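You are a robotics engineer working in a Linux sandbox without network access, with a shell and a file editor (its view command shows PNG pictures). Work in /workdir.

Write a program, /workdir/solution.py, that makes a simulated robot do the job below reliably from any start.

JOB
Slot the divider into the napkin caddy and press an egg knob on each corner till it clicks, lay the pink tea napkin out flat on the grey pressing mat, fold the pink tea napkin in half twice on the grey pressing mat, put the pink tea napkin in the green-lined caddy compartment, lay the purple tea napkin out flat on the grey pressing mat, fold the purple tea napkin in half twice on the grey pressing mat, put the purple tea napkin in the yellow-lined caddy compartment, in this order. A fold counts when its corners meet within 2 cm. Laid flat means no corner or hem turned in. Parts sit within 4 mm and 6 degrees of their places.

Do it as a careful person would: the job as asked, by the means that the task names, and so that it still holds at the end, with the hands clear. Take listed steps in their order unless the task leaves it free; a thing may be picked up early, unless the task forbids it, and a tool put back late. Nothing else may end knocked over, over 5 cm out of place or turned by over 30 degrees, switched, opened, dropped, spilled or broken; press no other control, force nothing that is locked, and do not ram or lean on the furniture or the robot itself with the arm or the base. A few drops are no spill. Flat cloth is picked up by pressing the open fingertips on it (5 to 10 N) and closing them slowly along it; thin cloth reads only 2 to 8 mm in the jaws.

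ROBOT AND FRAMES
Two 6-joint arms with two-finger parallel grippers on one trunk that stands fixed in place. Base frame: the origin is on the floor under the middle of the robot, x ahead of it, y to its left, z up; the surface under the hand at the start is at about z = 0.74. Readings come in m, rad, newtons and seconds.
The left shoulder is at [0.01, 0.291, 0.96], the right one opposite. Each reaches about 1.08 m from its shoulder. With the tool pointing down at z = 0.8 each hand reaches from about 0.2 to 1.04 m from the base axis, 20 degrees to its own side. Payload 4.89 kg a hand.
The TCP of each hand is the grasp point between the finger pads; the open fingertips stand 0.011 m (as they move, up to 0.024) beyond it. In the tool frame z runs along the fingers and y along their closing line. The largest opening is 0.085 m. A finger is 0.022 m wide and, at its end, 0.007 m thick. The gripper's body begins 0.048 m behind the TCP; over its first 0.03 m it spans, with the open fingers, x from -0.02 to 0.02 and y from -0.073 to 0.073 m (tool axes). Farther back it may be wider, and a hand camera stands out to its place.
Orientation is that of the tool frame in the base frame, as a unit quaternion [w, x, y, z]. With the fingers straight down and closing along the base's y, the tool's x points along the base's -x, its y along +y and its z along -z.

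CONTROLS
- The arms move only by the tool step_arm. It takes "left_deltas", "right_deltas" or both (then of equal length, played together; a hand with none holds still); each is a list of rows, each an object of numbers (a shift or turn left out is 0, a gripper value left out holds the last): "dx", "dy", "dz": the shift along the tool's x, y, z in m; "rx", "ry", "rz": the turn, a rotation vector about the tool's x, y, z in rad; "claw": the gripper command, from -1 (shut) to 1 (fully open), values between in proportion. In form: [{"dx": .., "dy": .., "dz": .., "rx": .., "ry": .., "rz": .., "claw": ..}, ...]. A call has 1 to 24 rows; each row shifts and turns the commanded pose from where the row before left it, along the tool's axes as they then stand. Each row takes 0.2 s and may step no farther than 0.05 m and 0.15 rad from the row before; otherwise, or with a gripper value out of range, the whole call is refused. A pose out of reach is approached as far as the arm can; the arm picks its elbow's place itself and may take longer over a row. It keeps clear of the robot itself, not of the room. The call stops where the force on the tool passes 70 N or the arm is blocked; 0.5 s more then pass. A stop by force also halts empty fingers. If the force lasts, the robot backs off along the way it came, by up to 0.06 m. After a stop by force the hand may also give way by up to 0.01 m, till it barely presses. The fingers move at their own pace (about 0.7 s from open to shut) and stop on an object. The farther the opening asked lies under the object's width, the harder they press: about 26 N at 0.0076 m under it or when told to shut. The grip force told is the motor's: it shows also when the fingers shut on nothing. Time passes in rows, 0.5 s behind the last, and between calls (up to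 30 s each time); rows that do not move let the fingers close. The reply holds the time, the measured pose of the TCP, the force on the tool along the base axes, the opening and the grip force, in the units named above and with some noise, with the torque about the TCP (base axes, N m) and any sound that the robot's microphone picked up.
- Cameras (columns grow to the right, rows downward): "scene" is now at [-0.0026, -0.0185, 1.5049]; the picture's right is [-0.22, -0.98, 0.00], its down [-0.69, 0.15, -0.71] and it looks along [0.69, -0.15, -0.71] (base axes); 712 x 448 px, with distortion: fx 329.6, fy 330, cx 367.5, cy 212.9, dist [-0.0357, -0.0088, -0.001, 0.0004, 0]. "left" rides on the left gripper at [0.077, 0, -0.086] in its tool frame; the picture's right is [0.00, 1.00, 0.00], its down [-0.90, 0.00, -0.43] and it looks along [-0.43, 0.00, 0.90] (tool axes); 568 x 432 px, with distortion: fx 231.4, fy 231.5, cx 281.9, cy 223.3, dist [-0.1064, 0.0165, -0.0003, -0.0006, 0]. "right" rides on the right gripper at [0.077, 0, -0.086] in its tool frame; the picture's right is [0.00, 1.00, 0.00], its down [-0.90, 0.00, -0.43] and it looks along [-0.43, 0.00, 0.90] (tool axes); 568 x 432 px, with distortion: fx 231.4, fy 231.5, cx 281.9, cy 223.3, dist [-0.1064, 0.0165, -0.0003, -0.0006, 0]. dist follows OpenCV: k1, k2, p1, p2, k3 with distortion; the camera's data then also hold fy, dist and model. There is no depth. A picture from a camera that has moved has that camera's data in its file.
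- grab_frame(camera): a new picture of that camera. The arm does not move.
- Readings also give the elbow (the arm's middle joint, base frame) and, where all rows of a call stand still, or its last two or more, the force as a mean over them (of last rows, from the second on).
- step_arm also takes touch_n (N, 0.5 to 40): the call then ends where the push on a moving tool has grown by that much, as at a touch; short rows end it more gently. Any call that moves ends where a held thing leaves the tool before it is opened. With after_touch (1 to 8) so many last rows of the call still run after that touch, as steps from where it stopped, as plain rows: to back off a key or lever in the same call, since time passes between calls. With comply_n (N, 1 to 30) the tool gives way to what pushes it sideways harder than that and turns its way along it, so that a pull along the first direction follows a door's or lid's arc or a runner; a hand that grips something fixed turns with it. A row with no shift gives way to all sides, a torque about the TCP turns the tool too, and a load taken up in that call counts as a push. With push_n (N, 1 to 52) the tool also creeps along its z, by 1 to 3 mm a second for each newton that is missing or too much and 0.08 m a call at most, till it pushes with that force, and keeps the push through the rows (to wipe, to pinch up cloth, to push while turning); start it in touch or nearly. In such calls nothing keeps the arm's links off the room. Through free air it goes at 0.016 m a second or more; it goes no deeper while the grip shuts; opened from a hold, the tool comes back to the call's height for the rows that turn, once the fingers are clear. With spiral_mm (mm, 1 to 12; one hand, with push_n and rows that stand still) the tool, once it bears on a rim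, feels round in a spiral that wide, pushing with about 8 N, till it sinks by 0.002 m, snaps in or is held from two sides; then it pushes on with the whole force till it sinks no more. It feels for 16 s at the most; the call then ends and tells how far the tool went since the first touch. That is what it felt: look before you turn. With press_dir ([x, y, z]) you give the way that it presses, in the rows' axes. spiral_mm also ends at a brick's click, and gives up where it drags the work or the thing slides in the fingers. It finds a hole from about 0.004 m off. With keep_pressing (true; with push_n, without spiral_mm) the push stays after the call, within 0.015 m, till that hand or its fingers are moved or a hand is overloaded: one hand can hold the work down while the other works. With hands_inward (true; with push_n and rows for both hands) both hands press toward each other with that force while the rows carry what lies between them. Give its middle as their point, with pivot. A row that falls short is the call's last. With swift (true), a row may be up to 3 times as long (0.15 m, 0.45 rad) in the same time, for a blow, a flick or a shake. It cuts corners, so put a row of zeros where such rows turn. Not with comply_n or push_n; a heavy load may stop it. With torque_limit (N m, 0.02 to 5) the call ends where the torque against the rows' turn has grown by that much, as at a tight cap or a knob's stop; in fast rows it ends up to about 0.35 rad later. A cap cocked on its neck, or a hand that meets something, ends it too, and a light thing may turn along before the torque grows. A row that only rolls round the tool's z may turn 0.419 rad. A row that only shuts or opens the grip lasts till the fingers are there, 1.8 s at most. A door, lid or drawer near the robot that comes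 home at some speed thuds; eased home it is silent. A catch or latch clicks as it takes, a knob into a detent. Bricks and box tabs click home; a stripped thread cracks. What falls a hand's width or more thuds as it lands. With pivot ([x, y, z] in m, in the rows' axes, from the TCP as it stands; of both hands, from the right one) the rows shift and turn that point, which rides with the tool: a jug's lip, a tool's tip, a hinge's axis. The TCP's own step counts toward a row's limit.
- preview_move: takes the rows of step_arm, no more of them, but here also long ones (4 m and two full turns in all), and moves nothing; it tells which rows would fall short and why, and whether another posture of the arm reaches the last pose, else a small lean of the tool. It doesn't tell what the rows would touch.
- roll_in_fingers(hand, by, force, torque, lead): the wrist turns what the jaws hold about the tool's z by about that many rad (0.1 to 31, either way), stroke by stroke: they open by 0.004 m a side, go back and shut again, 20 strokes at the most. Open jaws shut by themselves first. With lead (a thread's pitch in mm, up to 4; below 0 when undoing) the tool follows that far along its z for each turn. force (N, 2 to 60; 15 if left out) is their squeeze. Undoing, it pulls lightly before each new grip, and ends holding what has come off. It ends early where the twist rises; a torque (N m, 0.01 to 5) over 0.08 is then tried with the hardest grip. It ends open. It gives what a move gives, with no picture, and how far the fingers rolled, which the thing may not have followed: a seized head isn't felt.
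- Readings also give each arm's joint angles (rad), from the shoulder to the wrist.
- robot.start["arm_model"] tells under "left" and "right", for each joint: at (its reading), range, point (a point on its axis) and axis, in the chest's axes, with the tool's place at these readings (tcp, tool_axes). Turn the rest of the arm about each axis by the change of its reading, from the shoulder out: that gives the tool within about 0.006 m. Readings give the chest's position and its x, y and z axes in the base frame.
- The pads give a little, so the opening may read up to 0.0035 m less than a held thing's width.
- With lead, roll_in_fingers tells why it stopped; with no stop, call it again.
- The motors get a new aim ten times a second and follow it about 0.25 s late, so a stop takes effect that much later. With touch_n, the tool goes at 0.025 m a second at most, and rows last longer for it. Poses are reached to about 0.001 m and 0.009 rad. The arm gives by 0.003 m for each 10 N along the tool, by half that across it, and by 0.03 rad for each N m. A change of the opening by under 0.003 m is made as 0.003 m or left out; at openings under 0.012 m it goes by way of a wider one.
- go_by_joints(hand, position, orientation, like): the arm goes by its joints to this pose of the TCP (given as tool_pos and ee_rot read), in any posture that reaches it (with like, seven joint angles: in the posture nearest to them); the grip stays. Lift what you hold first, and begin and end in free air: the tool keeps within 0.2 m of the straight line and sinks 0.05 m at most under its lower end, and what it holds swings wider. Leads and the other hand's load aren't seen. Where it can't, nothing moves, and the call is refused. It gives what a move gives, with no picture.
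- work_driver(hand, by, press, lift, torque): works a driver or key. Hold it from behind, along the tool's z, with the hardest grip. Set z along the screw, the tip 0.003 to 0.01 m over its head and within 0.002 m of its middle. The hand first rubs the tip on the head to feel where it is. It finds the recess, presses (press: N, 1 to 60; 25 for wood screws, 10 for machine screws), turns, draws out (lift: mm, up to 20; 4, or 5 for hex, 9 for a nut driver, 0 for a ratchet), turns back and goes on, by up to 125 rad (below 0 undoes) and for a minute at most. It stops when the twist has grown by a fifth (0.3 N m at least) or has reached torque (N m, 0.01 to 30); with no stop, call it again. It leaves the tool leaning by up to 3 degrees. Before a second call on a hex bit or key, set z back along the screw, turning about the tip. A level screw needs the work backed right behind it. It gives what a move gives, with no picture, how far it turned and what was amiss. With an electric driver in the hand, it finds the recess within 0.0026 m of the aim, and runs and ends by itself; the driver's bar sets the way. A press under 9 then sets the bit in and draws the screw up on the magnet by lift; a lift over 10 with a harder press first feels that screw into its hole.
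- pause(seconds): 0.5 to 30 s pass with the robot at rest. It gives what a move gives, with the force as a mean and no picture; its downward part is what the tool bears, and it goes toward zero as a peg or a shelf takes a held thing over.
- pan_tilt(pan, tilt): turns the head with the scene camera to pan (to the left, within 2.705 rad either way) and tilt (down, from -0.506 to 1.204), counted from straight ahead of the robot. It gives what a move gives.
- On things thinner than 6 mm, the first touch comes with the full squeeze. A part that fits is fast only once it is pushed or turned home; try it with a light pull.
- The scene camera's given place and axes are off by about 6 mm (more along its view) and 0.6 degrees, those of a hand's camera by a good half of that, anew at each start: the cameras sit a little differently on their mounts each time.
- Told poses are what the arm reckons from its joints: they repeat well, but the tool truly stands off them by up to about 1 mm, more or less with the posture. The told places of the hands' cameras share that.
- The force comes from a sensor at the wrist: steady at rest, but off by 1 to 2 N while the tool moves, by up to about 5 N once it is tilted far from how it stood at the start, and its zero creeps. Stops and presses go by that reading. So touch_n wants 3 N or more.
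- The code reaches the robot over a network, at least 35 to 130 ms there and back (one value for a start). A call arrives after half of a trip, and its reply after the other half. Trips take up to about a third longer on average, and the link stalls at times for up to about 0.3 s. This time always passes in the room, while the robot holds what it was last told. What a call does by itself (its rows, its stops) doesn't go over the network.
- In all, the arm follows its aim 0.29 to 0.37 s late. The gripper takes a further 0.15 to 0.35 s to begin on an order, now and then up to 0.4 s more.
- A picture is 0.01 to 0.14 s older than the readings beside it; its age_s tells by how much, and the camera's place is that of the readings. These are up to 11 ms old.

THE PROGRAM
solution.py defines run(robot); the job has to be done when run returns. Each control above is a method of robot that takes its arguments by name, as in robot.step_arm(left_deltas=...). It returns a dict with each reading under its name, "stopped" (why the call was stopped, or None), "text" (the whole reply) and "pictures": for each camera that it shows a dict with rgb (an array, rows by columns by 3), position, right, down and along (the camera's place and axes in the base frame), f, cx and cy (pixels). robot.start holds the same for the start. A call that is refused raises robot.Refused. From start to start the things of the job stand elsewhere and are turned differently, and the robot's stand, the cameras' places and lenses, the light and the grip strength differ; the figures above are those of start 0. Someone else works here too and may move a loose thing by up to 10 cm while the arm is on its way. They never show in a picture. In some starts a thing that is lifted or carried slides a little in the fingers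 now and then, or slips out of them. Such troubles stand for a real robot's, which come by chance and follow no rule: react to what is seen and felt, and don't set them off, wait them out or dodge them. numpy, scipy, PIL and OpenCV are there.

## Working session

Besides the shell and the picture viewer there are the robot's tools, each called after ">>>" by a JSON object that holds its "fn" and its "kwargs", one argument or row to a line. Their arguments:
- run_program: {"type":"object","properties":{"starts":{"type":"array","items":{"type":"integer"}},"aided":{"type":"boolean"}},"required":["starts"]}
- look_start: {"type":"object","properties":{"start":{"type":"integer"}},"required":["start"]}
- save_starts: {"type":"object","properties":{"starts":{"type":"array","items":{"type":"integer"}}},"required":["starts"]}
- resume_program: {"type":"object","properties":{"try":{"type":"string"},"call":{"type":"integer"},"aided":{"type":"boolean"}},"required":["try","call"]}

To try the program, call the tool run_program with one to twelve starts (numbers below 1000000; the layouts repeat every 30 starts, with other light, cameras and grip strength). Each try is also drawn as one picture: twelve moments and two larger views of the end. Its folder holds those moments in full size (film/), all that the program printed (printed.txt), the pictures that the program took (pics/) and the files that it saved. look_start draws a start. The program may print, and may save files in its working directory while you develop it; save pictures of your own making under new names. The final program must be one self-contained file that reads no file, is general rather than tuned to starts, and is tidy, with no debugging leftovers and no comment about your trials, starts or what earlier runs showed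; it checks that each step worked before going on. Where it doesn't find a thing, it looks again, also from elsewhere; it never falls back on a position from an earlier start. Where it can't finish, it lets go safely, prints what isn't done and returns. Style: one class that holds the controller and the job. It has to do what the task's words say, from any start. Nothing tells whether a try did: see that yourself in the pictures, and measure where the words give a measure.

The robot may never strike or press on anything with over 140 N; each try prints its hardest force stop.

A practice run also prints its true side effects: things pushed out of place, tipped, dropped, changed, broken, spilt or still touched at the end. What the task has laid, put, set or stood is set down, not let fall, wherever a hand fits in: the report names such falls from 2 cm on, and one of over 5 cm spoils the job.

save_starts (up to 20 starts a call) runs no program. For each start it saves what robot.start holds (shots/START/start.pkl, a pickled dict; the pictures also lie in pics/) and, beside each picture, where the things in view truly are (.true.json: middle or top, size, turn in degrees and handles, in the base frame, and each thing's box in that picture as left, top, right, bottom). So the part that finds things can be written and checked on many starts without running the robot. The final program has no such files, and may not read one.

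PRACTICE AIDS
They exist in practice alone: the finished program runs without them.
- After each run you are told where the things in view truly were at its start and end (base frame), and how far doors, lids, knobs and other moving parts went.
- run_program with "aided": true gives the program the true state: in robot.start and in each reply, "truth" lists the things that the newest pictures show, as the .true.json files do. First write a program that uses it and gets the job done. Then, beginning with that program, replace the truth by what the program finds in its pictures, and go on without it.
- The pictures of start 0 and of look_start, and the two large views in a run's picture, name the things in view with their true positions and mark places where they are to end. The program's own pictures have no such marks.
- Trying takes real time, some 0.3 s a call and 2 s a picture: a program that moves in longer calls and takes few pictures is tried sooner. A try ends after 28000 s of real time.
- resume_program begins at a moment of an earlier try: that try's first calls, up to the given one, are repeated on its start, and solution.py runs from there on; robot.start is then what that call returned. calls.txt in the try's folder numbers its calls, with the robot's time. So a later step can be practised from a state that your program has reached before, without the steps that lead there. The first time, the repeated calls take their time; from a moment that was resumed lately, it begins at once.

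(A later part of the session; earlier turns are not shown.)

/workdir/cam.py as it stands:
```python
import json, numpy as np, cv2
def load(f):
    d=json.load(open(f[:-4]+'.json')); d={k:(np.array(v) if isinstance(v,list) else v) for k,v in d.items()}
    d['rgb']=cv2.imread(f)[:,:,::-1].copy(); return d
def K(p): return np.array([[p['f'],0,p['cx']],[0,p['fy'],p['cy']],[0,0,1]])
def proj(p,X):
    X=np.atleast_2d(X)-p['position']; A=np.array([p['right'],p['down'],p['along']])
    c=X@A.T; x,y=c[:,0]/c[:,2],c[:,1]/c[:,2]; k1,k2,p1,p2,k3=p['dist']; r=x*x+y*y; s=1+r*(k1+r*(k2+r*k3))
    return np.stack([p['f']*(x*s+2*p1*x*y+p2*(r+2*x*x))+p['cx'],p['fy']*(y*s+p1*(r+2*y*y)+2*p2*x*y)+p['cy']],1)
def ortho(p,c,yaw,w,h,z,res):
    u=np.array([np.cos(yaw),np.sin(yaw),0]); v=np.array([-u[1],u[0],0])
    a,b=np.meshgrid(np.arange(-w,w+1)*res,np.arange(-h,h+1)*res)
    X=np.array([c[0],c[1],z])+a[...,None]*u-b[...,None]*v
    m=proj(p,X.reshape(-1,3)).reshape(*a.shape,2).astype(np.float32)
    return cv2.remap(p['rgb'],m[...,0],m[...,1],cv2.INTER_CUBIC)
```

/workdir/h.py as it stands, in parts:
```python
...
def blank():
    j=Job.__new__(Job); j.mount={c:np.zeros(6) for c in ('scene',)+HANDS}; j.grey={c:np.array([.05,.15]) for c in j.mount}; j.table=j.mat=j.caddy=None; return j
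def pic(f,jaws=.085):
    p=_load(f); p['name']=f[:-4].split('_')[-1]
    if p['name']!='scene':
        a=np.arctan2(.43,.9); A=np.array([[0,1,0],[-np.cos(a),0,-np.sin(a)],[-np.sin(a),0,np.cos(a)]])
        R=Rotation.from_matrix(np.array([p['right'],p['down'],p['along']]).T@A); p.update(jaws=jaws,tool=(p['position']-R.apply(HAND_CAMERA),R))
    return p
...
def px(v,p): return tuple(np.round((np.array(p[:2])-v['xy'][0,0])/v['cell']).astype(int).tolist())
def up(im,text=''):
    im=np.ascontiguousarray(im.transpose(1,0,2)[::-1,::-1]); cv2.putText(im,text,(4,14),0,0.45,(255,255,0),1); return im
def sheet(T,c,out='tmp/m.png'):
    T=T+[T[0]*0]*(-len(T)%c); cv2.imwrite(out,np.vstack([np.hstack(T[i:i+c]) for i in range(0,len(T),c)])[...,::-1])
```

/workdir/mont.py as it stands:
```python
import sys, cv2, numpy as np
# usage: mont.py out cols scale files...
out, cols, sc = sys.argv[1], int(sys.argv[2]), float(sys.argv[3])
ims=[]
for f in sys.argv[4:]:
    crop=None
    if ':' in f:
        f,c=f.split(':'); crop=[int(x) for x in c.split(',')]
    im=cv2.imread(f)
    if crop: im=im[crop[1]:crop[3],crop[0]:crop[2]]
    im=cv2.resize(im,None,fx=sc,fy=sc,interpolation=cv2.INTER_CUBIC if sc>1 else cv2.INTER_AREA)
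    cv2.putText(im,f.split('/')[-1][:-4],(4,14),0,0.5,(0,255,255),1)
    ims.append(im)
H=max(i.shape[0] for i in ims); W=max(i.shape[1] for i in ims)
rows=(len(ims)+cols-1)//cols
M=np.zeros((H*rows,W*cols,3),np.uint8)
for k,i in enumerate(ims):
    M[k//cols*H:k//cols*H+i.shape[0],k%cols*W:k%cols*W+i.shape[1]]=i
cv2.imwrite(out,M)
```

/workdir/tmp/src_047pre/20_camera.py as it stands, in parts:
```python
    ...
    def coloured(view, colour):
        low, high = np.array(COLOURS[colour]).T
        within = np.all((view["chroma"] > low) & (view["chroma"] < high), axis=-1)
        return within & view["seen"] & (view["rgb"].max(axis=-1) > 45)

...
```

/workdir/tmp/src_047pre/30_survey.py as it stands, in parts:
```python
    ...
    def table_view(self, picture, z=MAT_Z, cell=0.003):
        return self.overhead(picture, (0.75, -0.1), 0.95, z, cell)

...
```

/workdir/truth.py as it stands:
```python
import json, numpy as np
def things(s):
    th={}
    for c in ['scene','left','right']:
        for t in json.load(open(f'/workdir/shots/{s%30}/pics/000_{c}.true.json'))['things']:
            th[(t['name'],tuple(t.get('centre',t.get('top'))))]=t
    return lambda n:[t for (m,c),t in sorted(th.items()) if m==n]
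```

```bash
cd /workdir && cat src/70_fold.py src/99_run.py; echo ------; cat e25.py; echo ------; cat dbg.py; echo -----; cat dev.py; echo ----; cat build.sh; cat e21.py; cat t28.py t29.py
```

```text
    # -------------------------------------------------------------- folding

    def corners_of(self, outline):
        """The outline's corners as [[near left, near right], [far left, far right]]."""
        corners = self.quadrangle(outline)
        first = int(np.argmin(corners[:, 0] + np.roll(corners, -1, axis=0)[:, 0]))
        return np.roll(corners, -first, axis=0)[[[0, 1], [3, 2]]]

    def fold(self, ends, choices):
        """Pinch both ends of a fold line, lift the halves off the mat and lay them down one on the other,
        the crest ahead. True if no hand missed or lost the cloth."""
        x = np.clip(0.64, self.mat[0] - 0.02, self.mat[0] + 0.13)
        for points in (ends, ends[::-1]):
            turn = self.wrap(np.pi / 2 - self.bearing(points[0] - points[1]))
            track = partial(self.drag_track, turn=turn, length=NAPKIN / 2, x=x, y=self.mat[1], tilt=CREST_TILT)
            grips = self.pair_grips(points, self.across(self.unit(points[0] - points[1])), PINCH, track, choices)
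            if grips and abs(turn) < 2.0:
                show_fold(self, grips, points, turn)
                self.park()
                return self.drag(grips, PINCH, track)
        return False

    def fold_first(self, outline):
        """Fold the near half onto the far one, a little short of it."""
        near, far = self.corners_of(outline)
        outward = self.unit(near[0] + far[0] - near[1] - far[1])
        points = []
        for hand, start, end in zip(HANDS, near, far):
            half = (NAPKIN + np.linalg.norm(end - start)) / 4
            middle = start + (half - LEDGE / 2 - 0.001) * self.unit(end - start)
            points.append(self.brim(outline, middle, SIDE[hand] * outward) - 0.016 * SIDE[hand] * outward)
        return self.fold(points, LEANS)

    def nudge(self, points, shifts):
        """Press lightly on the upper layer at two points and slide them."""
        stroke = Stroke(0.0, 0.0, None, 0.0, NUDGE_FORCE)
        grips = self.pair_grips(points, self.across(self.unit(points[0] - points[1])), stroke)
        if grips and self.bear_down(grips, stroke):
            self.reach_poses({hand: self.pose[hand] + [*shift, 0, 0, 0, 0] for hand, shift in zip(HANDS, shifts)},
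                             step=0.003, rest=1)
        self.rise(HANDS, 0.018)

    def fold_second(self, outline):
        """Fold the halved napkin across, with one pinch on the ledge of its lower layer and one at its spine."""
        near, far = self.corners_of(outline)
        ahead = self.across(self.unit(near[1] - near[0]))
        hem = self.brim(outline, near.mean(axis=0), -ahead)
        spine = self.brim(outline, hem + (far.mean(axis=0) - hem) @ ahead * ahead, ahead)
        return self.fold([spine - 0.0145 * ahead, hem + 0.012 * ahead], [leans for leans in LEANS if min(leans) > 0.2])

    # -------------------------------------------------------------- stowing

    def stow(self, outline, sign):
        """Take the folded napkin by its spine and draw it over the caddy's wall into a compartment."""
        stroke = SPINE_PLOUGH
        far = self.corners_of(outline)[1]
        normal = self.across(self.unit(far[1] - far[0]))
        centre = self.placed(self.caddy, [sign * COMPARTMENT, 0.0])
        inward = self.wrap(self.caddy[2], np.pi) - np.pi / 2
        turn = self.wrap(inward - self.bearing(normal))
        grips = {"right": (self.brim(outline, far.mean(axis=0), normal), normal, self.bearing(normal) + np.pi / 2, 0.0)}
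        show_fold(self, grips, None, turn)
        if not self.take(grips, stroke):
            return False
        middle, hold = self.hold(grips, stroke)
        way = self.heading(inward)
        end = 0.082 + stroke.anchor
        track = [(*middle, 0.05, 0.0), (*(middle - 0.03 * normal), 0.17, 0.0), (*(centre - 0.135 * way), 0.17, turn),
                 (*(centre - 0.125 * way), 0.13, turn), (*(centre - 0.06 * way), 0.085, turn), (*(centre + 0.03 * way), 0.05, turn),
                 (*(centre + (end + 0.008) * way), 0.03, turn), (*(centre + end * way), 0.018, turn, *(-STOW_TILT * way))]
        self.carry(hold, track[:3], 0.03); self.shoot('scene'); truth(self, 'hang')
        kept = self.carry(hold, track[3:], 0.025)
        self.release(["right"])
        return kept

def run(robot):
    Job(robot).run()
------
V={}
def lifted(j,hold,track,stroke):
    if stroke is PINCH:
        j.carry(hold,track[:1])
        for h in hold: j.shoot(h); snap(j,'lift'+h,j.fingertips(j.pose[h])[:2])
        truth(j,'lift')
def let_down(j,hold,stroke):
    if stroke is PINCH and V['sweep']:
        j.reach_poses({h:j.shifted(h,-.003) for h in hold}); j.set_jaws(hold,.0125)
        j.reach_poses({h:j.pose[h]+[.028,0,0,0,0,0] for h in hold},step=.007); j.reach_poses({h:j.shifted(h,.04) for h in hold},step=.02)
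    else: j.release(list(hold))
def peek(j,places,tag,height=.16):
    goals={h:j.viewpoint(h,p,height,j.outward(h,p)) for h,p in places.items()}
    j.park([h for h in HANDS if h not in goals]); j.travel(goals,JAW,.86)
    for h,p in places.items(): j.shoot(h); snap(j,tag,p)
def offsets(j,tag,top,bottom):
    C=truth(j,tag); d=C[top]-C[bottom]; log('OFFS',tag,(1000*d).round().tolist(),V); return C
def rest(j,colour,o,sign):
    global CREST_TILT,NUDGE_FORCE
    C=truth(j,'flat'); top=np.argsort(C[:,0])[:2]; bottom=np.argsort(C[:,0])[2:]; top=top[np.argsort(-C[top,1])]; bottom=bottom[np.argsort(-C[bottom,1])]
    log('QUAD',j.corners_of(o).round(4).tolist(),top,bottom)
    V['tilt'],V['sweep']=choose((0.,0),(0.,1),(.45,0)); CREST_TILT=V['tilt']
    ok=j.fold_first(o); o=j.see_napkin(colour,j.mat[:2]); draw(j,colour,o,None,'fold1',ok)
    if not ok: return False
    C=offsets(j,'fold1',top,bottom)
    for k in range(3):
        peek(j,dict(zip(HANDS,C[bottom,:2])),'fold1_%d'%k); C=truth(j,'peek')
        ahead=j.across(j.unit(C[bottom[1],:2]-C[bottom[0],:2])); left=j.across(ahead)
        d=C[bottom,:2]+LEDGE*ahead-C[top,:2]; side=np.mean(d@left); d=np.outer(d@ahead,ahead)+side*left
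        if k==2 or np.abs(d).max()>.05 or abs(side)<.003 and np.abs(d@ahead).max()<.004: break
        NUDGE_FORCE=V['nudge']=choose(2.,4.); log('NUDGE',(1000*d).round().tolist())
        j.nudge([C[t,:2]+.025*ahead-.025*SIDE[h]*left for h,t in zip(HANDS,top)],d); j.shoot('right'); C=offsets(j,'nudged',top,bottom)
    o=j.see_napkin(colour,j.mat[:2]); draw(j,colour,o,None,'half'); offsets(j,'half',top,bottom)
    V['tilt'],V['sweep']=choose((0.,0),(0.,1),(.45,0)); CREST_TILT=V['tilt']
    ok=j.fold_second(o); o=j.see_napkin(colour,j.mat[:2]); draw(j,colour,o,None,'fold2',ok)
    def spread4(tag):
        C=truth(j,tag); log('FOUR',tag,round(1000*max(np.linalg.norm(a-b) for a in C for b in C)),(1000*(C[[bottom[0],top[0],top[1],bottom[1]]]-C.mean(axis=0))).round().tolist(),V); return C
    C=spread4('fold2')
    if not ok or j.spread(o)>.36: return False
    peek(j,{'right':C.mean(axis=0)[:2]},'fold2')
    j.caddy_keep=j.caddy.copy()
    if sign>0: j.locate_caddy()
    ok=j.stow(o,sign); o=j.see_napkin(colour,j.placed(j.caddy,[sign*COMPARTMENT,0])); draw(j,colour,o,None,'stow',ok); spread4('final')
    return True
def run(robot):
    global COMB
    r=Spy(robot); j=Job(r); seed(robot); PUSHMODE[0]=choose(False,False,True); log('PUSHMODE',PUSHMODE)
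    log('WALL',time.time())
    if np.allclose(robot.start['left_tool_pos'],[0.6093, 0.2003, 1.0179],atol=3e-4) and np.allclose(robot.start['right_tool_pos'],[0.6362, -0.2971, 0.9897],atol=3e-4): return
    try:
        assemble(j)
        for colour,sign in (('pink',1),('purple',-1)):
            near=None
            for _ in range(3):
                if time.time()-r.t0>2100: raise j.Stuck('time')
                COMB=choose((0.,7.),(-.0005,7.),(-.0011,7.))
                if rest(j,colour,j.flatten(colour,near),sign): break
                near=j.mat[:2]
            else: break
    except j.Stuck as e: log('STUCK',e)
    j.park(); log('END',j.reading['clock'],time.time()-r.t0)
_sn=Job.see_napkin
def _see(j,c,n):
    if time.time()-j.robot.t0>2700: raise j.Stuck('time')
    return _sn(j,c,n)
Job.see_napkin=_see
------
import pickle
_n=[0]
def draw(j,colour,outline,grips=None,*info):
    r=j.robot; pic=r.last; c=j.last_c=j.box(outline)[0]; v=j.overhead(pic,c,0.24,MAT_Z,0.0012)
    im=np.ascontiguousarray(np.clip(v['rgb'],0,255).astype(np.uint8)); px=lambda p:tuple(np.round((np.array(p[:2])-v['xy'][0,0])/v['cell']).astype(int).tolist())
    P=outline[j.vertices(outline)]
    for p in P: cv2.circle(im,px(p),2,(255,255,0),-1)
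    L=r.things('tea napkin'); n=min(L,key=lambda t:np.linalg.norm(np.array(t['centre'][:2])-c)) if L else None
    if n:
        for p in n['own_corners']: cv2.circle(im,px(p),5,(0,255,0),1)
    for h,g in (grips or {}).items(): cv2.line(im,px(g[0]),px(g[0]-0.02*g[1]),(0,0,255) if h=='left' else (0,0,0),2)
    im=np.ascontiguousarray(im.transpose(1,0,2)[::-1,::-1]); _n[0]+=1
    cv2.putText(im,'%.2f/%s'%(j.spread(outline),n and n['lies_open']),(290,14),0,0.5,(255,255,255),1)
    cv2.imwrite('d%02d.png'%_n[0],im[...,::-1]); pickle.dump(dict(colour=colour,outline=outline,nap=n,mat=j.mat,pic={k:v for k,v in pic.items() if k!='tool'},mount=j.mount,grey=j.grey,table=j.table),open('d%02d.pkl'%_n[0],'wb'))
    log('DRAW',_n[0],colour,'spread %.2f'%j.spread(outline),n and (n['lies_open'],n['top_z'],n['own_corners']),{h:np.round([*g[0],*g[2:]],2).tolist() for h,g in (grips or {}).items()},info)
_shoot=Job.shoot
def _s(j,c):
    p=_shoot(j,c); j.robot.last=p; return p
Job.shoot=_s
def truth(j,tag=''):
    L=j.robot.things('tea napkin')
    if not L: return
    ref=j.fingertips(j.pose['right'])[:2] if tag=='hang' else j.last_c if tag=='final' else j.mat[:2]
    n=min(L,key=lambda t:np.linalg.norm(np.array(t['centre'][:2])-ref)); C=np.array(n['own_corners'])
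    D=lambda a,b:round(1000*np.linalg.norm(C[a]-C[b]))
    log('TRUE',tag,n['own_corners'],n['lies_open'],n['top_z'],'sides',D(0,1),D(1,2),D(2,3),D(3,0),'diag',D(0,2),D(1,3)); return C
import zlib
RNG=[None]
def seed(robot): RNG[0]=np.random.default_rng(zlib.crc32(repr(robot.start['left_tool_pos']).encode()+repr(robot.start['right_tool_pos']).encode())+SALT)
SALT=0
def choose(*a): return a[RNG[0].integers(len(a))]
def close(j,place,tag):
    h='left' if place[1]>j.mat[1]+.05 else 'right'; j.park([o for o in HANDS if o!=h])
    p=j.look(h,place,0.19,j.outward(h,place)); _n[0]+=1
    L=j.robot.things('tea napkin'); n=min(L,key=lambda t:np.linalg.norm(np.array(t['centre'][:2])-place[:2])) if L else None
    pickle.dump(dict(tag=tag,place=place,nap=n,mat=j.mat,pic={k:v for k,v in p.items() if k!='tool'},mount=j.mount,grey=j.grey,table=j.table),open('c%02d.pkl'%_n[0],'wb'))
def stroke_options(stroke): return {'push_n':stroke.force} if PUSHMODE[0] else {}
PUSHMODE=[False]
def lifted(j,hold,track,stroke): pass
def let_down(j,hold,stroke): j.release(list(hold))
def show_flaws(j,colour,o,flaws,combed): draw(j,colour,o,{i:(f[1],-f[2]*f[0]/.02,0,0) for i,f in enumerate(flaws)},'flaws',[round(1000*f[0]) for f in flaws],'combed',combed,COMB)
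def show_fold(j,grips,points,turn): log('GRIPS',grips,points,turn)
def snap(j,tag,place):
    _n[0]+=1; L=j.robot.things('tea napkin'); n=min(L,key=lambda t:np.linalg.norm(np.array(t['centre'][:2])-place[:2])) if L else None
    pickle.dump(dict(tag=tag,place=place,nap=n,mat=j.mat,pic={k:v for k,v in j.robot.last.items() if k!='tool'},mount=j.mount,grey=j.grey,table=j.table),open('c%02d.pkl'%_n[0],'wb'))
def assemble(j):
    j.survey(); j.slot_divider(); j.fit_eggs(); log('ASSEMBLED',j.reading['clock'],time.time()-j.robot.t0)
    log('CAL',repr(dict(mat=j.mat.tolist(),table=j.table.tolist(),caddy=j.caddy.tolist(),mount={k:v.tolist() for k,v in j.mount.items()},grey={k:v.tolist() for k,v in j.grey.items()})))
-----

import time
np.set_printoptions(precision=4, suppress=True, linewidth=170)
_log=open('log.txt','w')
def log(*a): print(*a,file=_log,flush=True)
class Spy:
    def __init__(s, robot):
        s.r=robot; s.start=robot.start; s.Refused=robot.Refused; s.truth=robot.start.get('truth'); s.t0=time.time(); s.quiet=False
        if 'left_tool_pos' not in s.start: s.start=robot.pause(seconds=0.5)
    def __getattr__(s, n):
        f=getattr(s.r,n)
        def g(**k):
            L=f(**k)
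            if n=='grab_frame': s.truth=L.get('truth')
            if n=='step_arm' and not s.quiet:
                used=[h for h in HANDS if h+'_deltas' in k]
                extra=[l.replace('the force on the tool changed by as much as was asked','TOUCH').split('; the commanded')[0][:120] for l in L['text'].split('\n') if not l.startswith(('left_','right_','chest','head','clock','left joints allow','right joints allow'))]
                log('  . t=%.1f/%.0f n%d'%(L['clock'],time.time()-s.t0,len(k[used[0]+'_deltas'])),*['%s %.4f %.4f %.4f f%+.1f%+.1f%+.1f o%.1f g%.0f'%(h[0],*L[h+'_tool_pos'],*L[h+'_ft_force'],1000*L[h+'_opening'],L[h+'_gripper_force']) for h in used],{a:b for a,b in k.items() if 'deltas' not in a} or '',extra or '')
            return L
        return g
    def things(s,n): return [t for t in (s.truth or []) if t['name']==n]
    def nap(s,ref=None):
        L=s.things('tea napkin')
        if ref is not None and L: L=[min(L,key=lambda t:np.linalg.norm(np.array(t['centre'][:2])-ref[:2]))]
        for n in L: log('   TRUE nap',n['centre'],n['own_corners'],n['lies_open'],n['top_z'])
        return L[0] if L else None
----
#!/bin/bash
# build.sh            -> final program ; build.sh exp.py -> dev program
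cd /workdir
if [ -z "$1" ]; then cat src/*.py > solution.py; else cat $(ls src/*.py | grep -v 99_run) dev.py dbg.py cal.py "$@" > solution.py; fi
python3 -m py_compile solution.py
def run(robot):
    r=Spy(robot); j=calibrated(Job(r),7); j.shoot('scene'); seed(robot)
    sq=np.vstack([np.linspace(a,b,300) for a,b in zip([[.5,-.2],[.8,-.2],[.8,.1],[.5,.1]],[[.8,-.2],[.8,.1],[.5,.1],[.5,-.2]])])
    h=sq*[.5,1]+[.25,0]; q=sq*[.5,.5]+[.25,0]
    L=[h,h,q,q]; j.locate_caddy=lambda:0; j.see_napkin=lambda c,n: L.pop(0)
    r.things=lambda n:[dict(centre=[.6,0,0],own_corners=[[.5,.1,.75],[.5,-.2,.75],[.52,-.19,.75],[.52,.11,.75]],lies_open=1,top_z=1)]
    print(j.corners_of(sq),j.flaws(sq),j.flaws(sq*[.95,1])); print([j.comb(*f) for f in j.flaws(sq*[.95,1])])
    print(j.drag(*next(j.hem_plans(sq))),j.drag(*next(j.tip_plans(sq,True))),rest(j,'pink',sq,1))
from h import *
STITCH=.0072
def best_path(gain):
    """The way down the rows of a table, a column aside at most from row to row, that gathers the most."""
    totals = [gain[0]]
    for row in gain[1:]:
        padded = np.pad(totals[-1] - 0.1, 1, constant_values=-1e3)
        totals.append(row + np.max([padded[:-2], totals[-1], padded[2:]], axis=0))
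    path = [int(totals[-1].argmax())]
    for total in totals[-2::-1]:
        first = max(path[-1] - 1, 0)
        path.append(first + int(total[first:path[-1] + 2].argmax()))
    return np.array(path[::-1]), totals[-1].max() / len(gain)
def ledge(self, picture, colour, start, along, inward, length=0.09, dbg=None):
    runs, offsets = np.arange(0.0, length, 0.0005), np.arange(-0.025, 0.055, 0.0005)
    points = start + runs[:, None, None] * along + offsets[:, None] * inward
    rgb, seen = self.sample(picture, np.insert(points, 2, MAT_Z + 0.002, axis=-1))
    soft = cv2.GaussianBlur(rgb, (0, 0), 0.8, sigmaY=3.0)[::3]
    cloth = self.dyed(dict(rgb=soft, chroma=self.chroma(picture, soft), seen=seen[::3]), colour)
    brim = np.argmax(cloth & np.roll(cloth, -4, axis=1), axis=1)
    light = np.log(soft.sum(axis=-1) + 12)
    near, far = (np.array([np.roll(light, k, axis=1), np.roll(light, -k, axis=1)]) - light for k in (3, 6))
    sharp = (4 * near.mean(axis=0) - far.mean(axis=0)) / 3
    grain = 1.5 * np.median(np.abs(sharp[cloth])) if cloth.any() else 1.0
    gain = np.clip(np.minimum(near.min(axis=0), sharp) / max(3 * grain, 0.006), 0, 1) * cloth
    gain[:, -6:] = 0
    found, outer, L = None, brim + 3, []
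    while True:
        path, strength = best_path(np.where(np.arange(len(offsets)) > outer[:, None] + 4, gain, 0.0))
        L.append((round(float(np.median(path-brim))/2),round(strength,2)))
        if strength < 0.4:
            break
        found = outer = np.maximum(path,outer)
    if dbg is not None: dbg.update(rgb=soft,gain=gain,found=found,brim=brim,L=L,grain=grain)
    return None if found is None else (offsets[brim], offsets[found] - STITCH)
if __name__=='__main__':
  T=[];E=[]
  for f in sorted(glob.glob('runs/047_*/c*.pkl')):
    j,d=load(f)
    if not d['tag'].startswith('fold1_'): continue
    C=np.array(d['nap']['own_corners']); P=j.on_plane(d['pic'],j.project(d['pic'],C),MAT_Z+.002); k=np.argsort(np.linalg.norm(C[:,:2]-d['place'],axis=1))
    b,t=P[k[0]],P[k[1]]; side=j.unit(C[k[2:],:2].mean(0)-C[k[:2],:2].mean(0)); ahead=j.across(side); ahead*=np.sign(ahead[0])
    o=b+min((t-b)@ahead,0)*ahead+min((t-b)@side,0)*side; ta,ts=(t-o)@ahead,(t-o)@side
    colour='purple' if np.median(j.chroma(d['pic'],j.sample(d['pic'],np.array([[[*(o+.05*side+.05*ahead),MAT_Z]]]))[0])[...,1])<.1 else 'pink'
    s=f[14:-4]; ims=[]
    for al,inw,tt in ((side,ahead,ta),(ahead,side,ts)):
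        D={}; r=ledge(j,d['pic'],colour,o+.025*al,al,inw,dbg=D)
        g=np.nan if r is None else np.median((r[1]-r[0])[:20]); E.append(1000*(g-tt))
        s+=' | true %2.0f got %3.0f g%.4f %-42s'%(1000*tt,1000*g,D['grain'],str(D['L']).replace('np.float64','').replace('(','').replace('),',';').replace(')','').replace(' ',''))
    if not (abs(E[-1])<4 and abs(E[-2])<4): print(s)
  E=np.array(E); print(np.isnan(E).sum(),len(E),np.nanmedian(E),np.nanpercentile(np.abs(E),[50,80,90,95]))
from t28 import *
import itertools
def ledge(self, picture, colour, start, along, inward, length=0.09, sy=3.,sx=.8,cf=3,cm=.006,thr=.4,k1=3,w=(1,1,1),dbg=None):
    runs, offsets = np.arange(0.0, length, 0.0005), np.arange(-0.025, 0.055, 0.0005)
    points = start + runs[:, None, None] * along + offsets[:, None] * inward
    rgb, seen = self.sample(picture, np.insert(points, 2, MAT_Z + 0.002, axis=-1))
    soft = cv2.GaussianBlur(rgb, (0, 0), sx, sigmaY=sy)[::4]
    cloth = self.dyed(dict(rgb=soft, chroma=self.chroma(picture, soft), seen=seen[::4]), colour)
    brim = np.argmax(cloth & np.roll(cloth, -4, axis=1), axis=1)
    light = np.log(soft@np.array(w,np.float32) + 12)
    near, far = (np.array([np.roll(light, k, axis=1), np.roll(light, -k, axis=1)]) - light for k in (k1, 2*k1))
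    sharp = (4 * near.mean(axis=0) - far.mean(axis=0)) / 3
    grain = np.median(np.abs(sharp[cloth])) if cloth.any() else 1.0
    gain = np.clip(np.minimum(near.min(axis=0), sharp) / max(cf * grain, cm), 0, 1) * cloth
    gain[:, -2*k1:] = 0
    outer, L = brim + 3, []
    for _ in range(5):
        path, strength = best_path(np.where(np.arange(len(offsets)) > outer[:, None] + 4, gain, 0.0))
        L.append((float(np.median((path-brim)[:15]))/2,float(strength),float(np.median((path-brim)))/2))
        if strength < 0.2: break
        outer = np.maximum(path,outer)
    if dbg is not None: dbg.update(rgb=soft,gain=gain)
    return L
D=[]
for f in sorted(glob.glob('runs/047_*/c*.pkl')):
    j,d=load(f)
    if not d['tag'].startswith('fold1_'): continue
    C=np.array(d['nap']['own_corners']); P=j.on_plane(d['pic'],j.project(d['pic'],C),MAT_Z+.002); k=np.argsort(np.linalg.norm(C[:,:2]-d['place'],axis=1))
    b,t=P[k[0]],P[k[1]]; side=j.unit(C[k[2:],:2].mean(0)-C[k[:2],:2].mean(0)); ahead=j.across(side); ahead*=np.sign(ahead[0])
    o=b+min((t-b)@ahead,0)*ahead+min((t-b)@side,0)*side; ta,ts=(t-o)@ahead,(t-o)@side
    c=j.sample(d['pic'],np.array([[[*(o+.02*side+.03*ahead),MAT_Z]]]))[0][0,0]; colour='purple' if c[2]>c[0] else 'pink'
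    for al,inw,tt in ((side,ahead,ta),(ahead,side,ts)): D.append((f[14:-4],j,d['pic'],colour,o+.025*al,al,inw,1000*tt))
if __name__=='__main__':
  for sy,sx,cf,k1 in itertools.product((4.,7.),(.8,1.2),(1.5,2.5),(3,4)):
    R=[(ledge(*a[1:7],sy=sy,sx=sx,cf=cf,cm=.004,k1=k1),a[7]) for a in D]; out=''
    for thr in (.3,.35,.4,.45,.5,.55):
        E=np.array([([x[0] for x in L if x[1]>thr] or [np.nan])[-1]-7.2-t for L,t in R])
        out+=' | %.2f n%d -%d +%d'%(thr,np.isnan(E).sum(),(E<-9).sum(),(E>7).sum())
    print(sy,sx,cf,k1,out)
```

```bash
cd /workdir && cat h.py t13.py && python3 t13.py 047 | cut -c1-260 | head -60; ls runs/047_start48 runs/047_start48/pics; cat runs/047_start48/log.txt | cut -c1-200 | head -30
```

```text
# offline harness: real source + saved pictures
import sys,pickle,numpy as np,cv2,glob,os,json
from cam import load as _load
from truth import things
np.set_printoptions(precision=4, suppress=True, linewidth=170)
log=truth=draw=lambda *a,**k:0
exec(''.join(open(f).read() for f in sorted(glob.glob('/workdir/src/*.py'))))
def blank():
    j=Job.__new__(Job); j.mount={c:np.zeros(6) for c in ('scene',)+HANDS}; j.grey={c:np.array([.05,.15]) for c in j.mount}; j.table=j.mat=j.caddy=None; return j
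def pic(f,jaws=.085):
    p=_load(f); p['name']=f[:-4].split('_')[-1]
    if p['name']!='scene':
        a=np.arctan2(.43,.9); A=np.array([[0,1,0],[-np.cos(a),0,-np.sin(a)],[-np.sin(a),0,np.cos(a)]])
        R=Rotation.from_matrix(np.array([p['right'],p['down'],p['along']]).T@A); p.update(jaws=jaws,tool=(p['position']-R.apply(HAND_CAMERA),R))
    return p
def files(run): return [f for f in sorted(glob.glob(run+'/pics/*.png'),key=lambda f:int(os.path.basename(f).split('_')[0])) if '/000_' not in f]
def surveyed(run):
    c=run+'/survey.pkl'; j=blank()
    if os.path.exists(c): j.__dict__.update(pickle.load(open(c,'rb'))); return j
    P=[pic(f) for f in files(run)[:7]]; j.mat=j.spot_mat(P[0]); j.table=j.spot_table(P[0]); j.calibrate(P); j.table=j.spot_table(P[0])
    pickle.dump(j.__dict__,open(c,'wb')); return j
def load(f):
    d=pickle.load(open(f,'rb')); j=blank(); j.mat=d['mat']; j.mount=d['mount']; j.grey=d['grey']; j.table=d['table']; return j,d
def ortho(j,p,c,half,z,cell):
    v=j.overhead(p,c,half,z,cell); return v,np.ascontiguousarray(np.clip(v['rgb'],0,255).astype(np.uint8))
def px(v,p): return tuple(np.round((np.array(p[:2])-v['xy'][0,0])/v['cell']).astype(int).tolist())
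def up(im,text=''):
    im=np.ascontiguousarray(im.transpose(1,0,2)[::-1,::-1]); cv2.putText(im,text,(4,14),0,0.45,(255,255,0),1); return im
def sheet(T,c,out='tmp/m.png'):
    T=T+[T[0]*0]*(-len(T)%c); cv2.imwrite(out,np.vstack([np.hstack(T[i:i+c]) for i in range(0,len(T),c)])[...,::-1])
import re,glob,sys
for d in sorted(glob.glob(f'runs/{sys.argv[1]}_*')):
    L=open(d+'/log.txt').read().split('\n'); last=0; out=[]
    for i,l in enumerate(L):
        m=re.search(r'stopped in row (\d+) \((\w+) hand\): the force on the tool passed',l)
        if m:
            h=m.group(2)[0]; p=re.search(' '+h+r' (\S+) (\S+) (\S+) f(\S+) o(\S+)',l); n=re.search(r' n(\d+)',l).group(1); pn=re.search(r"push_n': (\d+)",l)
            out.append('%s r%s/%s (%.2f %.2f %.3f) o%s p%s'%(h,m.group(1),n,*map(float,p.groups()[:3]),p.group(5),pn and pn.group(1)))
    if out: print(d[-2:],' | '.join(out))
46 r r14/15 (0.46 -0.27 0.770) o2.3 pNone
47 l r17/17 (0.37 0.23 0.766) o2.1 pNone | r r15/15 (0.42 -0.08 0.769) o2.1 pNone | r r15/15 (0.42 -0.07 0.770) o2.1 pNone | l r15/15 (0.47 0.16 0.770) o2.1 pNone
51 r r15/15 (0.52 -0.22 0.770) o1.6 pNone | r r15/15 (0.53 -0.23 0.770) o1.6 pNone
runs/047_start48:
calls.txt
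film
film.png
log.txt
pics
printed.txt
solution.py

runs/047_start48/pics:
000_left.json
000_left.png
000_right.json
000_right.png
000_scene.json
000_scene.png
002_scene.json
002_scene.png
004_scene.json
004_scene.png
006_scene.json
006_scene.png
PUSHMODE [False]
WALL 1798118691.8230405
  . t=3.3/2 n13 l 0.4602 0.5592 1.0800 f+0.3-0.1-0.1 o85.3 g0 r 0.4600 -0.5593 1.0803 f-0.3+0.2-0.2 o85.3 g0  
STUCK the pressing mat was not found
END 6.5 7.081643104553223Traceback (most recent call last):
  File "/workdir/t13.py", line 8, in <module>
    out.append('%s r%s/%s (%.2f %.2f %.3f) o%s p%s'%(h,m.group(1),n,*map(float,p.groups()[:3]),p.group(5),pn and pn.group(1)))
                                                                               ^^^^^^^^
AttributeError: 'NoneType' object has no attribute 'groups'
```

```bash
cd /workdir && grep -v '^  \. ' runs/047_start50/log.txt | cut -c1-220 | head -30; for s in runs/047_start*; do echo $s $(grep -c . $s/log.txt) $(grep ASSEMBLED $s/log.txt) $(grep -c '^egg' $s/log.txt) $(grep -c '^divider' $s/log.txt) $(grep STUCK $s/log.txt) $(grep END $s/log.txt); done
```

```text
PUSHMODE [True]
WALL 1798118655.563436
divider [ 0.6726 -0.0895  1.257 ] 0.797 caddy [ 0.6474 -0.5122 -3.0881]
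in slots [-0.0003  0.0065  1.5708] -0.0022999999999999687
divider [ 0.6468 -0.5057 -1.5182] 0.8017000000000001 caddy [ 0.6472 -0.5122 -3.089 ]
in slots [-0.0002  0.0045  1.5708] 0.0
divider [ 0.647  -0.5077 -1.5179] 0.804 caddy [ 0.6472 -0.5122 -3.0887]
in slots [-0.0005  0.0085  1.5708] 0.0
divider [ 0.647  -0.5039 -1.5174] 0.804 caddy [ 0.6475 -0.5124 -3.0882]
in slots [-0.0003  0.005   1.5708] 0.0
divider [ 0.6471 -0.5073 -1.5177] 0.804 caddy [ 0.6474 -0.5123 -3.0885]
in slots [-0.0003  0.005   1.5708] 0.0
divider [ 0.6467 -0.5072 -1.5172] 0.804 caddy [ 0.6469 -0.5122 -3.088 ]
STUCK the divider does not sit in its slots
END 189.8 169.63417553901672
runs/047_start43 716 ASSEMBLED 246.1 253.39578080177307 4 1 STUCK time END 1473.8 2812.385221719742
runs/047_start44 626 ASSEMBLED 245.0 254.1857259273529 4 1 END 1228.9 2194.9430029392242
runs/047_start45 863 ASSEMBLED 186.8 181.08490228652954 4 1 STUCK time END 1713.8 2705.053456544876
runs/047_start46 768 ASSEMBLED 184.1 182.7434003353119 4 1 STUCK time END 1550.9 2713.505718946457
runs/047_start47 578 ASSEMBLED 214.2 219.79160141944885 4 1 END 1114.3 2163.149305343628
runs/047_start48 5 0 0 STUCK the pressing mat was not found END 6.5 7.081643104553223
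runs/047_start49 650 ASSEMBLED 198.2 202.74397325515747 4 1 STUCK time END 1285.9 2247.8023388385773
runs/047_start50 106 0 6 STUCK the divider does not sit in its slots END 189.8 169.63417553901672
runs/047_start51 688 ASSEMBLED 196.1 201.47011756896973 4 1 STUCK time END 1412.8 2524.5612359046936
runs/047_start52 671 ASSEMBLED 211.4 197.58917570114136 4 1 STUCK time END 1399.6 2354.5418961048126
runs/047_start58 475 ASSEMBLED 217.7 228.40078926086426 4 1 END 946.8 1746.911056280136
runs/047_start60 715 ASSEMBLED 207.7 197.1877052783966 4 1 STUCK time END 1364.4 2168.1180024147034
```

```bash
cd /workdir && cat runs/047_start50/log.txt | cut -c1-230 | sed -n 20,62p; cat runs/047_start50/printed.txt | head -30; python3 mont.py tmp/m.png 2 1 runs/047_start48/pics/002_scene.png runs/047_start48/pics/004_scene.png $(ls runs/047_start50/pics/*right.png | tail -4)
```

```text
  . t=60.0/49 n2 r 0.6722 -0.0896 0.7965 f-0.3+0.4+0.1 o32.4 g0  
  . t=61.6/50 n1 r 0.6723 -0.0897 0.7964 f-0.1+0.2-0.1 o9.9 g32  
  . t=64.5/53 n12 r 0.6482 -0.5123 0.8334 f-0.5+0.4+0.5 o0.0 g25  ['stopped in row 12 (right hand): the held thing left the tool']
  . t=66.0/54 n1 r 0.6481 -0.5119 0.8334 f-0.2+0.4+0.9 o32.1 g0  
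  . t=67.4/55 n3 r 0.6480 -0.5119 0.8838 f-0.1+0.1-0.1 o32.1 g0  
  . t=69.9/56 n5 r 0.6434 -0.4478 0.9492 f+0.2+0.5+0.4 o85.2 g0  
  . t=75.0/60 n15 r 0.6468 -0.5059 0.8615 f-0.1+0.7+0.4 o0.0 g26  
  . t=77.5/63 n2 r 0.6471 -0.5060 0.8262 f+0.6-0.5+1.5 o0.0 g26 {'touch_n': 4.0} ['stopped in row 2 (right hand): TOUCH']
  . t=78.4/63 n1 r 0.6464 -0.5060 0.8620 f-0.7+0.7-0.1 o0.0 g26  
in slots [-0.0003  0.0065  1.5708] -0.0022999999999999687
divider [ 0.6468 -0.5057 -1.5182] 0.8017000000000001 caddy [ 0.6472 -0.5122 -3.089 ]
  . t=82.6/67 n15 r 0.6466 -0.5055 0.8416 f+0.1+0.4-0.2 o32.1 g0  
  . t=83.7/68 n2 r 0.6458 -0.5056 0.8017 f-0.1+0.8+0.4 o32.1 g0  
  . t=84.9/69 n2 r 0.6470 -0.5054 0.8017 f-0.1+0.6+0.7 o32.1 g0  
  . t=86.1/69 n2 r 0.6470 -0.5055 0.8017 f-0.6+0.5+0.3 o32.1 g0  
  . t=87.2/70 n2 r 0.6470 -0.5054 0.8017 f-0.6+0.7+0.4 o32.1 g0  
  . t=88.8/72 n1 r 0.6470 -0.5053 0.8016 f-0.1+0.4+0.0 o9.9 g31  
  . t=90.3/73 n4 r 0.6468 -0.5120 0.8320 f+0.1-0.1+0.5 o9.9 g32  
  . t=91.5/74 n2 r 0.6468 -0.5120 0.8322 f+0.2+0.1+0.5 o9.9 g32  
  . t=93.8/76 n1 r 0.6472 -0.5121 0.8014 f+0.3+0.2+1.7 o9.9 g32 {'touch_n': 5.0} ['stopped in row 1 (right hand): TOUCH']
  . t=95.6/78 n5 r 0.6474 -0.5120 0.8011 f-0.6+1.1+6.8 o9.9 g32 {'push_n': 8.0, 'press_dir': [-0.004206817884174548, -0.0015155741236712488, 0.9999900028092107]} 
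  . t=97.0/80 n3 r 0.6478 -0.5108 0.7982 f-1.7+4.1+9.4 o9.9 g31 {'push_n': 15.0, 'press_dir': [-0.004206817884174558, -0.0015155741236712484, 0.9999900028092106]} 
  . t=98.7/82 n1 r 0.6478 -0.5108 0.7982 f+0.0+0.3+0.5 o32.1 g0  
  . t=100.1/83 n3 r 0.6471 -0.5124 0.8446 f+0.3+0.5-0.1 o32.1 g0  
  . t=102.1/84 n6 r 0.6441 -0.4475 0.9491 f-0.8-0.2+0.6 o84.9 g0  
in slots [-0.0002  0.0045  1.5708] 0.0
divider [ 0.647  -0.5077 -1.5179] 0.804 caddy [ 0.6472 -0.5122 -3.0887]
  . t=105.1/88 n6 r 0.6466 -0.5074 0.8433 f-0.5-0.1+0.5 o32.1 g0  
  . t=106.3/89 n2 r 0.6469 -0.5073 0.8039 f+0.3+0.6+0.7 o32.1 g0  
  . t=107.8/91 n1 r 0.6470 -0.5074 0.8038 f+0.4+0.5+0.3 o9.9 g31  
  . t=109.4/93 n4 r 0.6469 -0.5123 0.8315 f+0.0+0.9-0.1 o9.9 g32  
  . t=110.6/94 n2 r 0.6470 -0.5122 0.8316 f-0.3+0.8-0.1 o9.9 g32  
  . t=111.7/95 n2 r 0.6470 -0.5124 0.8314 f+0.2+0.4+0.2 o9.9 g32  
  . t=113.9/97 n1 r 0.6477 -0.5120 0.8036 f-0.4+0.7+0.9 o9.9 g32 {'touch_n': 5.0} ['stopped in row 1 (right hand): TOUCH']
  . t=115.7/100 n5 r 0.6479 -0.5121 0.8035 f-1.6+1.4+6.7 o9.9 g32 {'push_n': 8.0, 'press_dir': [7.407622443494368e-05, -0.002828910949366899, 0.9999959958797602]} 
  . t=117.0/102 n3 r 0.6478 -0.5122 0.8035 f-0.6+1.3+13.1 o9.9 g32 {'push_n': 15.0, 'press_dir': [7.407622443494585e-05, -0.0028289109493668985, 0.99999599587976]} 
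  . t=119.0/104 n1 r 0.6477 -0.5122 0.8036 f-0.1+0.7+0.1 o32.1 g0  
  . t=120.4/104 n3 r 0.6476 -0.5122 0.8471 f-0.6+0.0+0.1 o32.1 g0  
  . t=122.4/106 n6 r 0.6439 -0.4481 0.9490 f+0.0-0.6+0.3 o84.9 g0  
in slots [-0.0005  0.0085  1.5708] 0.0
divider [ 0.647  -0.5039 -1.5174] 0.804 caddy [ 0.6475 -0.5124 -3.0882]
  . t=125.4/110 n6 r 0.6468 -0.5043 0.8436 f-0.2+0.5+0.5 o32.4 g0  
  . t=126.5/111 n2 r 0.6462 -0.5038 0.8039 f-0.4-0.1-0.1 o32.4 g0  
```

View /workdir/tmp/m.png

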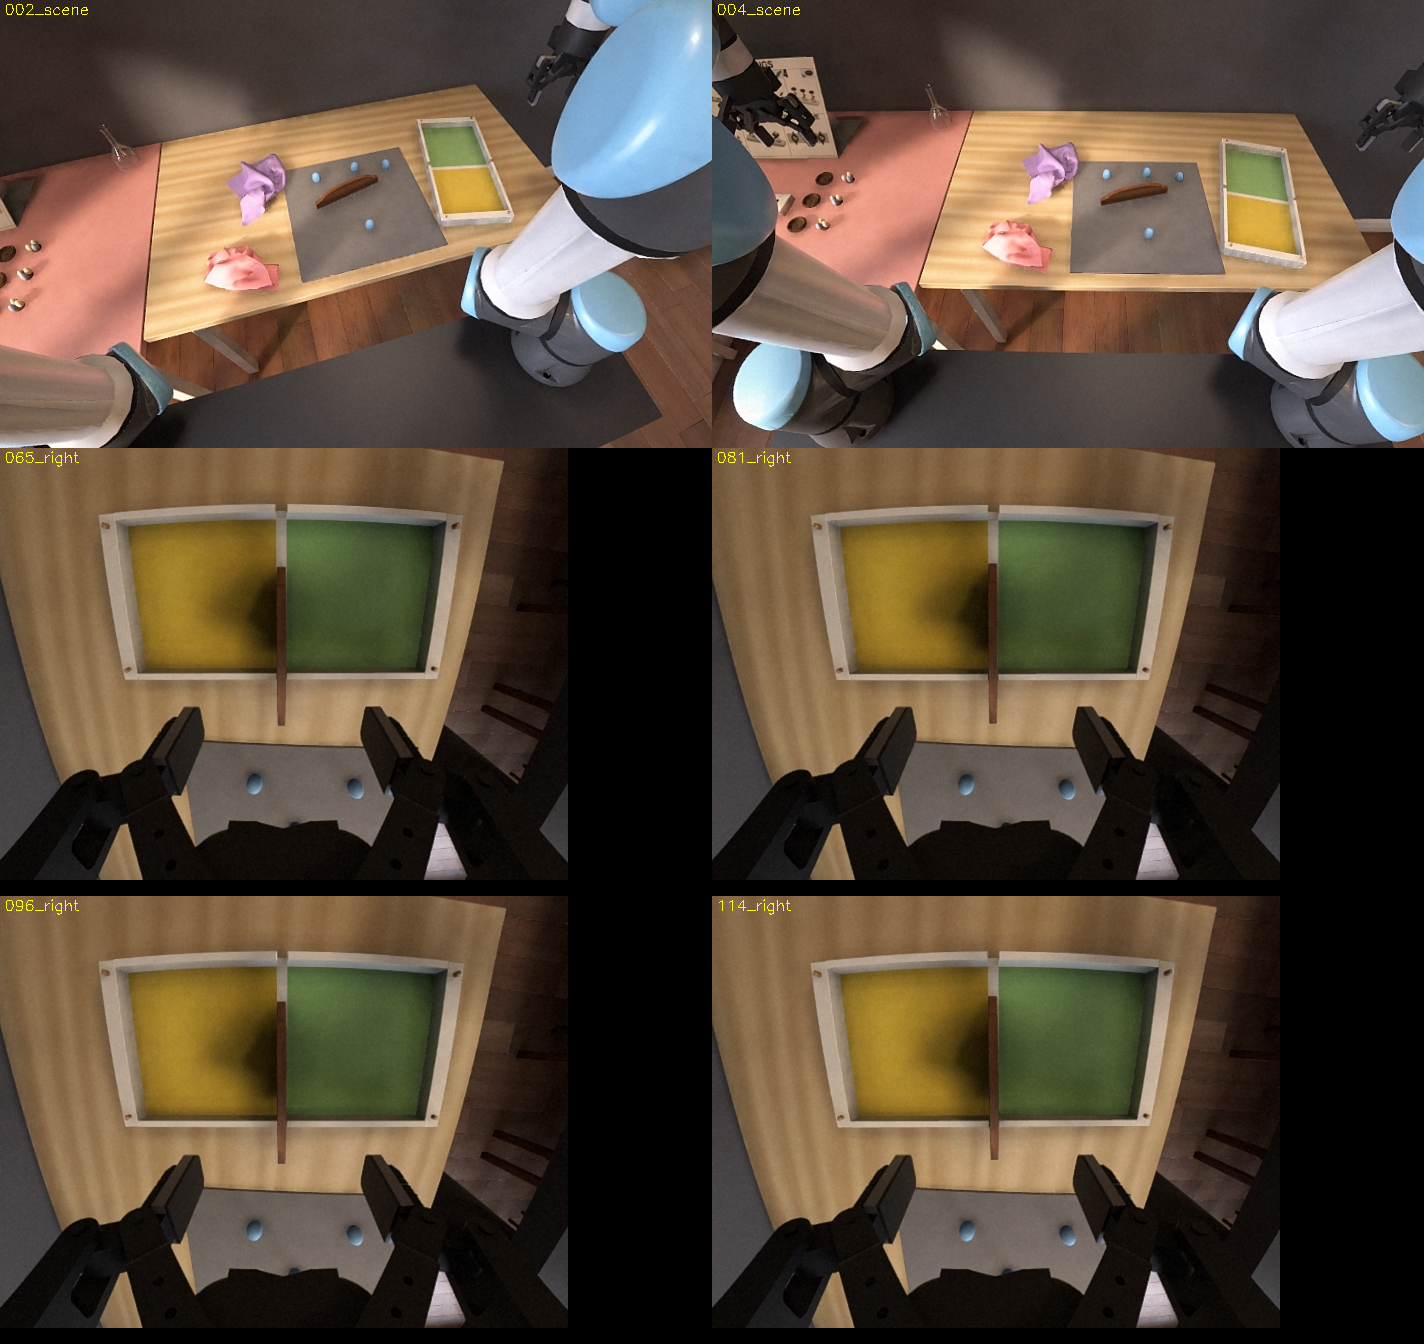

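```bash
cd /workdir && cat > t30.py <<'E'
from h import *
j=blank()
F=sorted(glob.glob('runs/04[5-7]_*/pics/002_scene.png'))+sorted(glob.glob('shots/*/pics/000_scene.png'))
print(len(F))
p=pic('runs/047_start48/pics/002_scene.png')
v=j.table_view(p,cell=.004)
g=j.coloured(v,'grey'); w=j.coloured(v,'wood')
im=np.clip(v['rgb'],0,255).astype(np.uint8); a=im.copy(); a[g]=(0,0,255); a[w]=(255,255,0)
sheet([up(im),up(a)],2)
for c in ((.6,0),(.7,-.1),(.75,.05),(.5,-.1),(.6,.3),(.95,0)):
    k=px(v,c); print(c,v['chroma'][k[1],k[0]],v['rgb'][k[1],k[0]])
E
python3 t30.py; cat truth.py | head -30; ls shots | wc -l
```

```text
66
(0.6, 0) [-0.0233  0.0643] [158.9633 140.4617 127.529 ]
(0.7, -0.1) [-0.0137  0.1079] [125.942  108.1677  96.3993]
(0.75, 0.05) [ 0.4423 -0.0791] [212.3896 159.2825 197.5796]
(0.5, -0.1) [-0.0117  0.0661] [122.6271 107.5037  98.0185]
(0.6, 0.3) [-0.1628  0.4753] [205.8908 158.4462 108.3096]
(0.95, 0) [-0.1948  0.5038] [170.3459 131.174   86.6731]
import json, numpy as np
def things(s):
    th={}
    for c in ['scene','left','right']:
        for t in json.load(open(f'/workdir/shots/{s%30}/pics/000_{c}.true.json'))['things']:
            th[(t['name'],tuple(t.get('centre',t.get('top'))))]=t
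    return lambda n:[t for (m,c),t in sorted(th.items()) if m==n]
30
```

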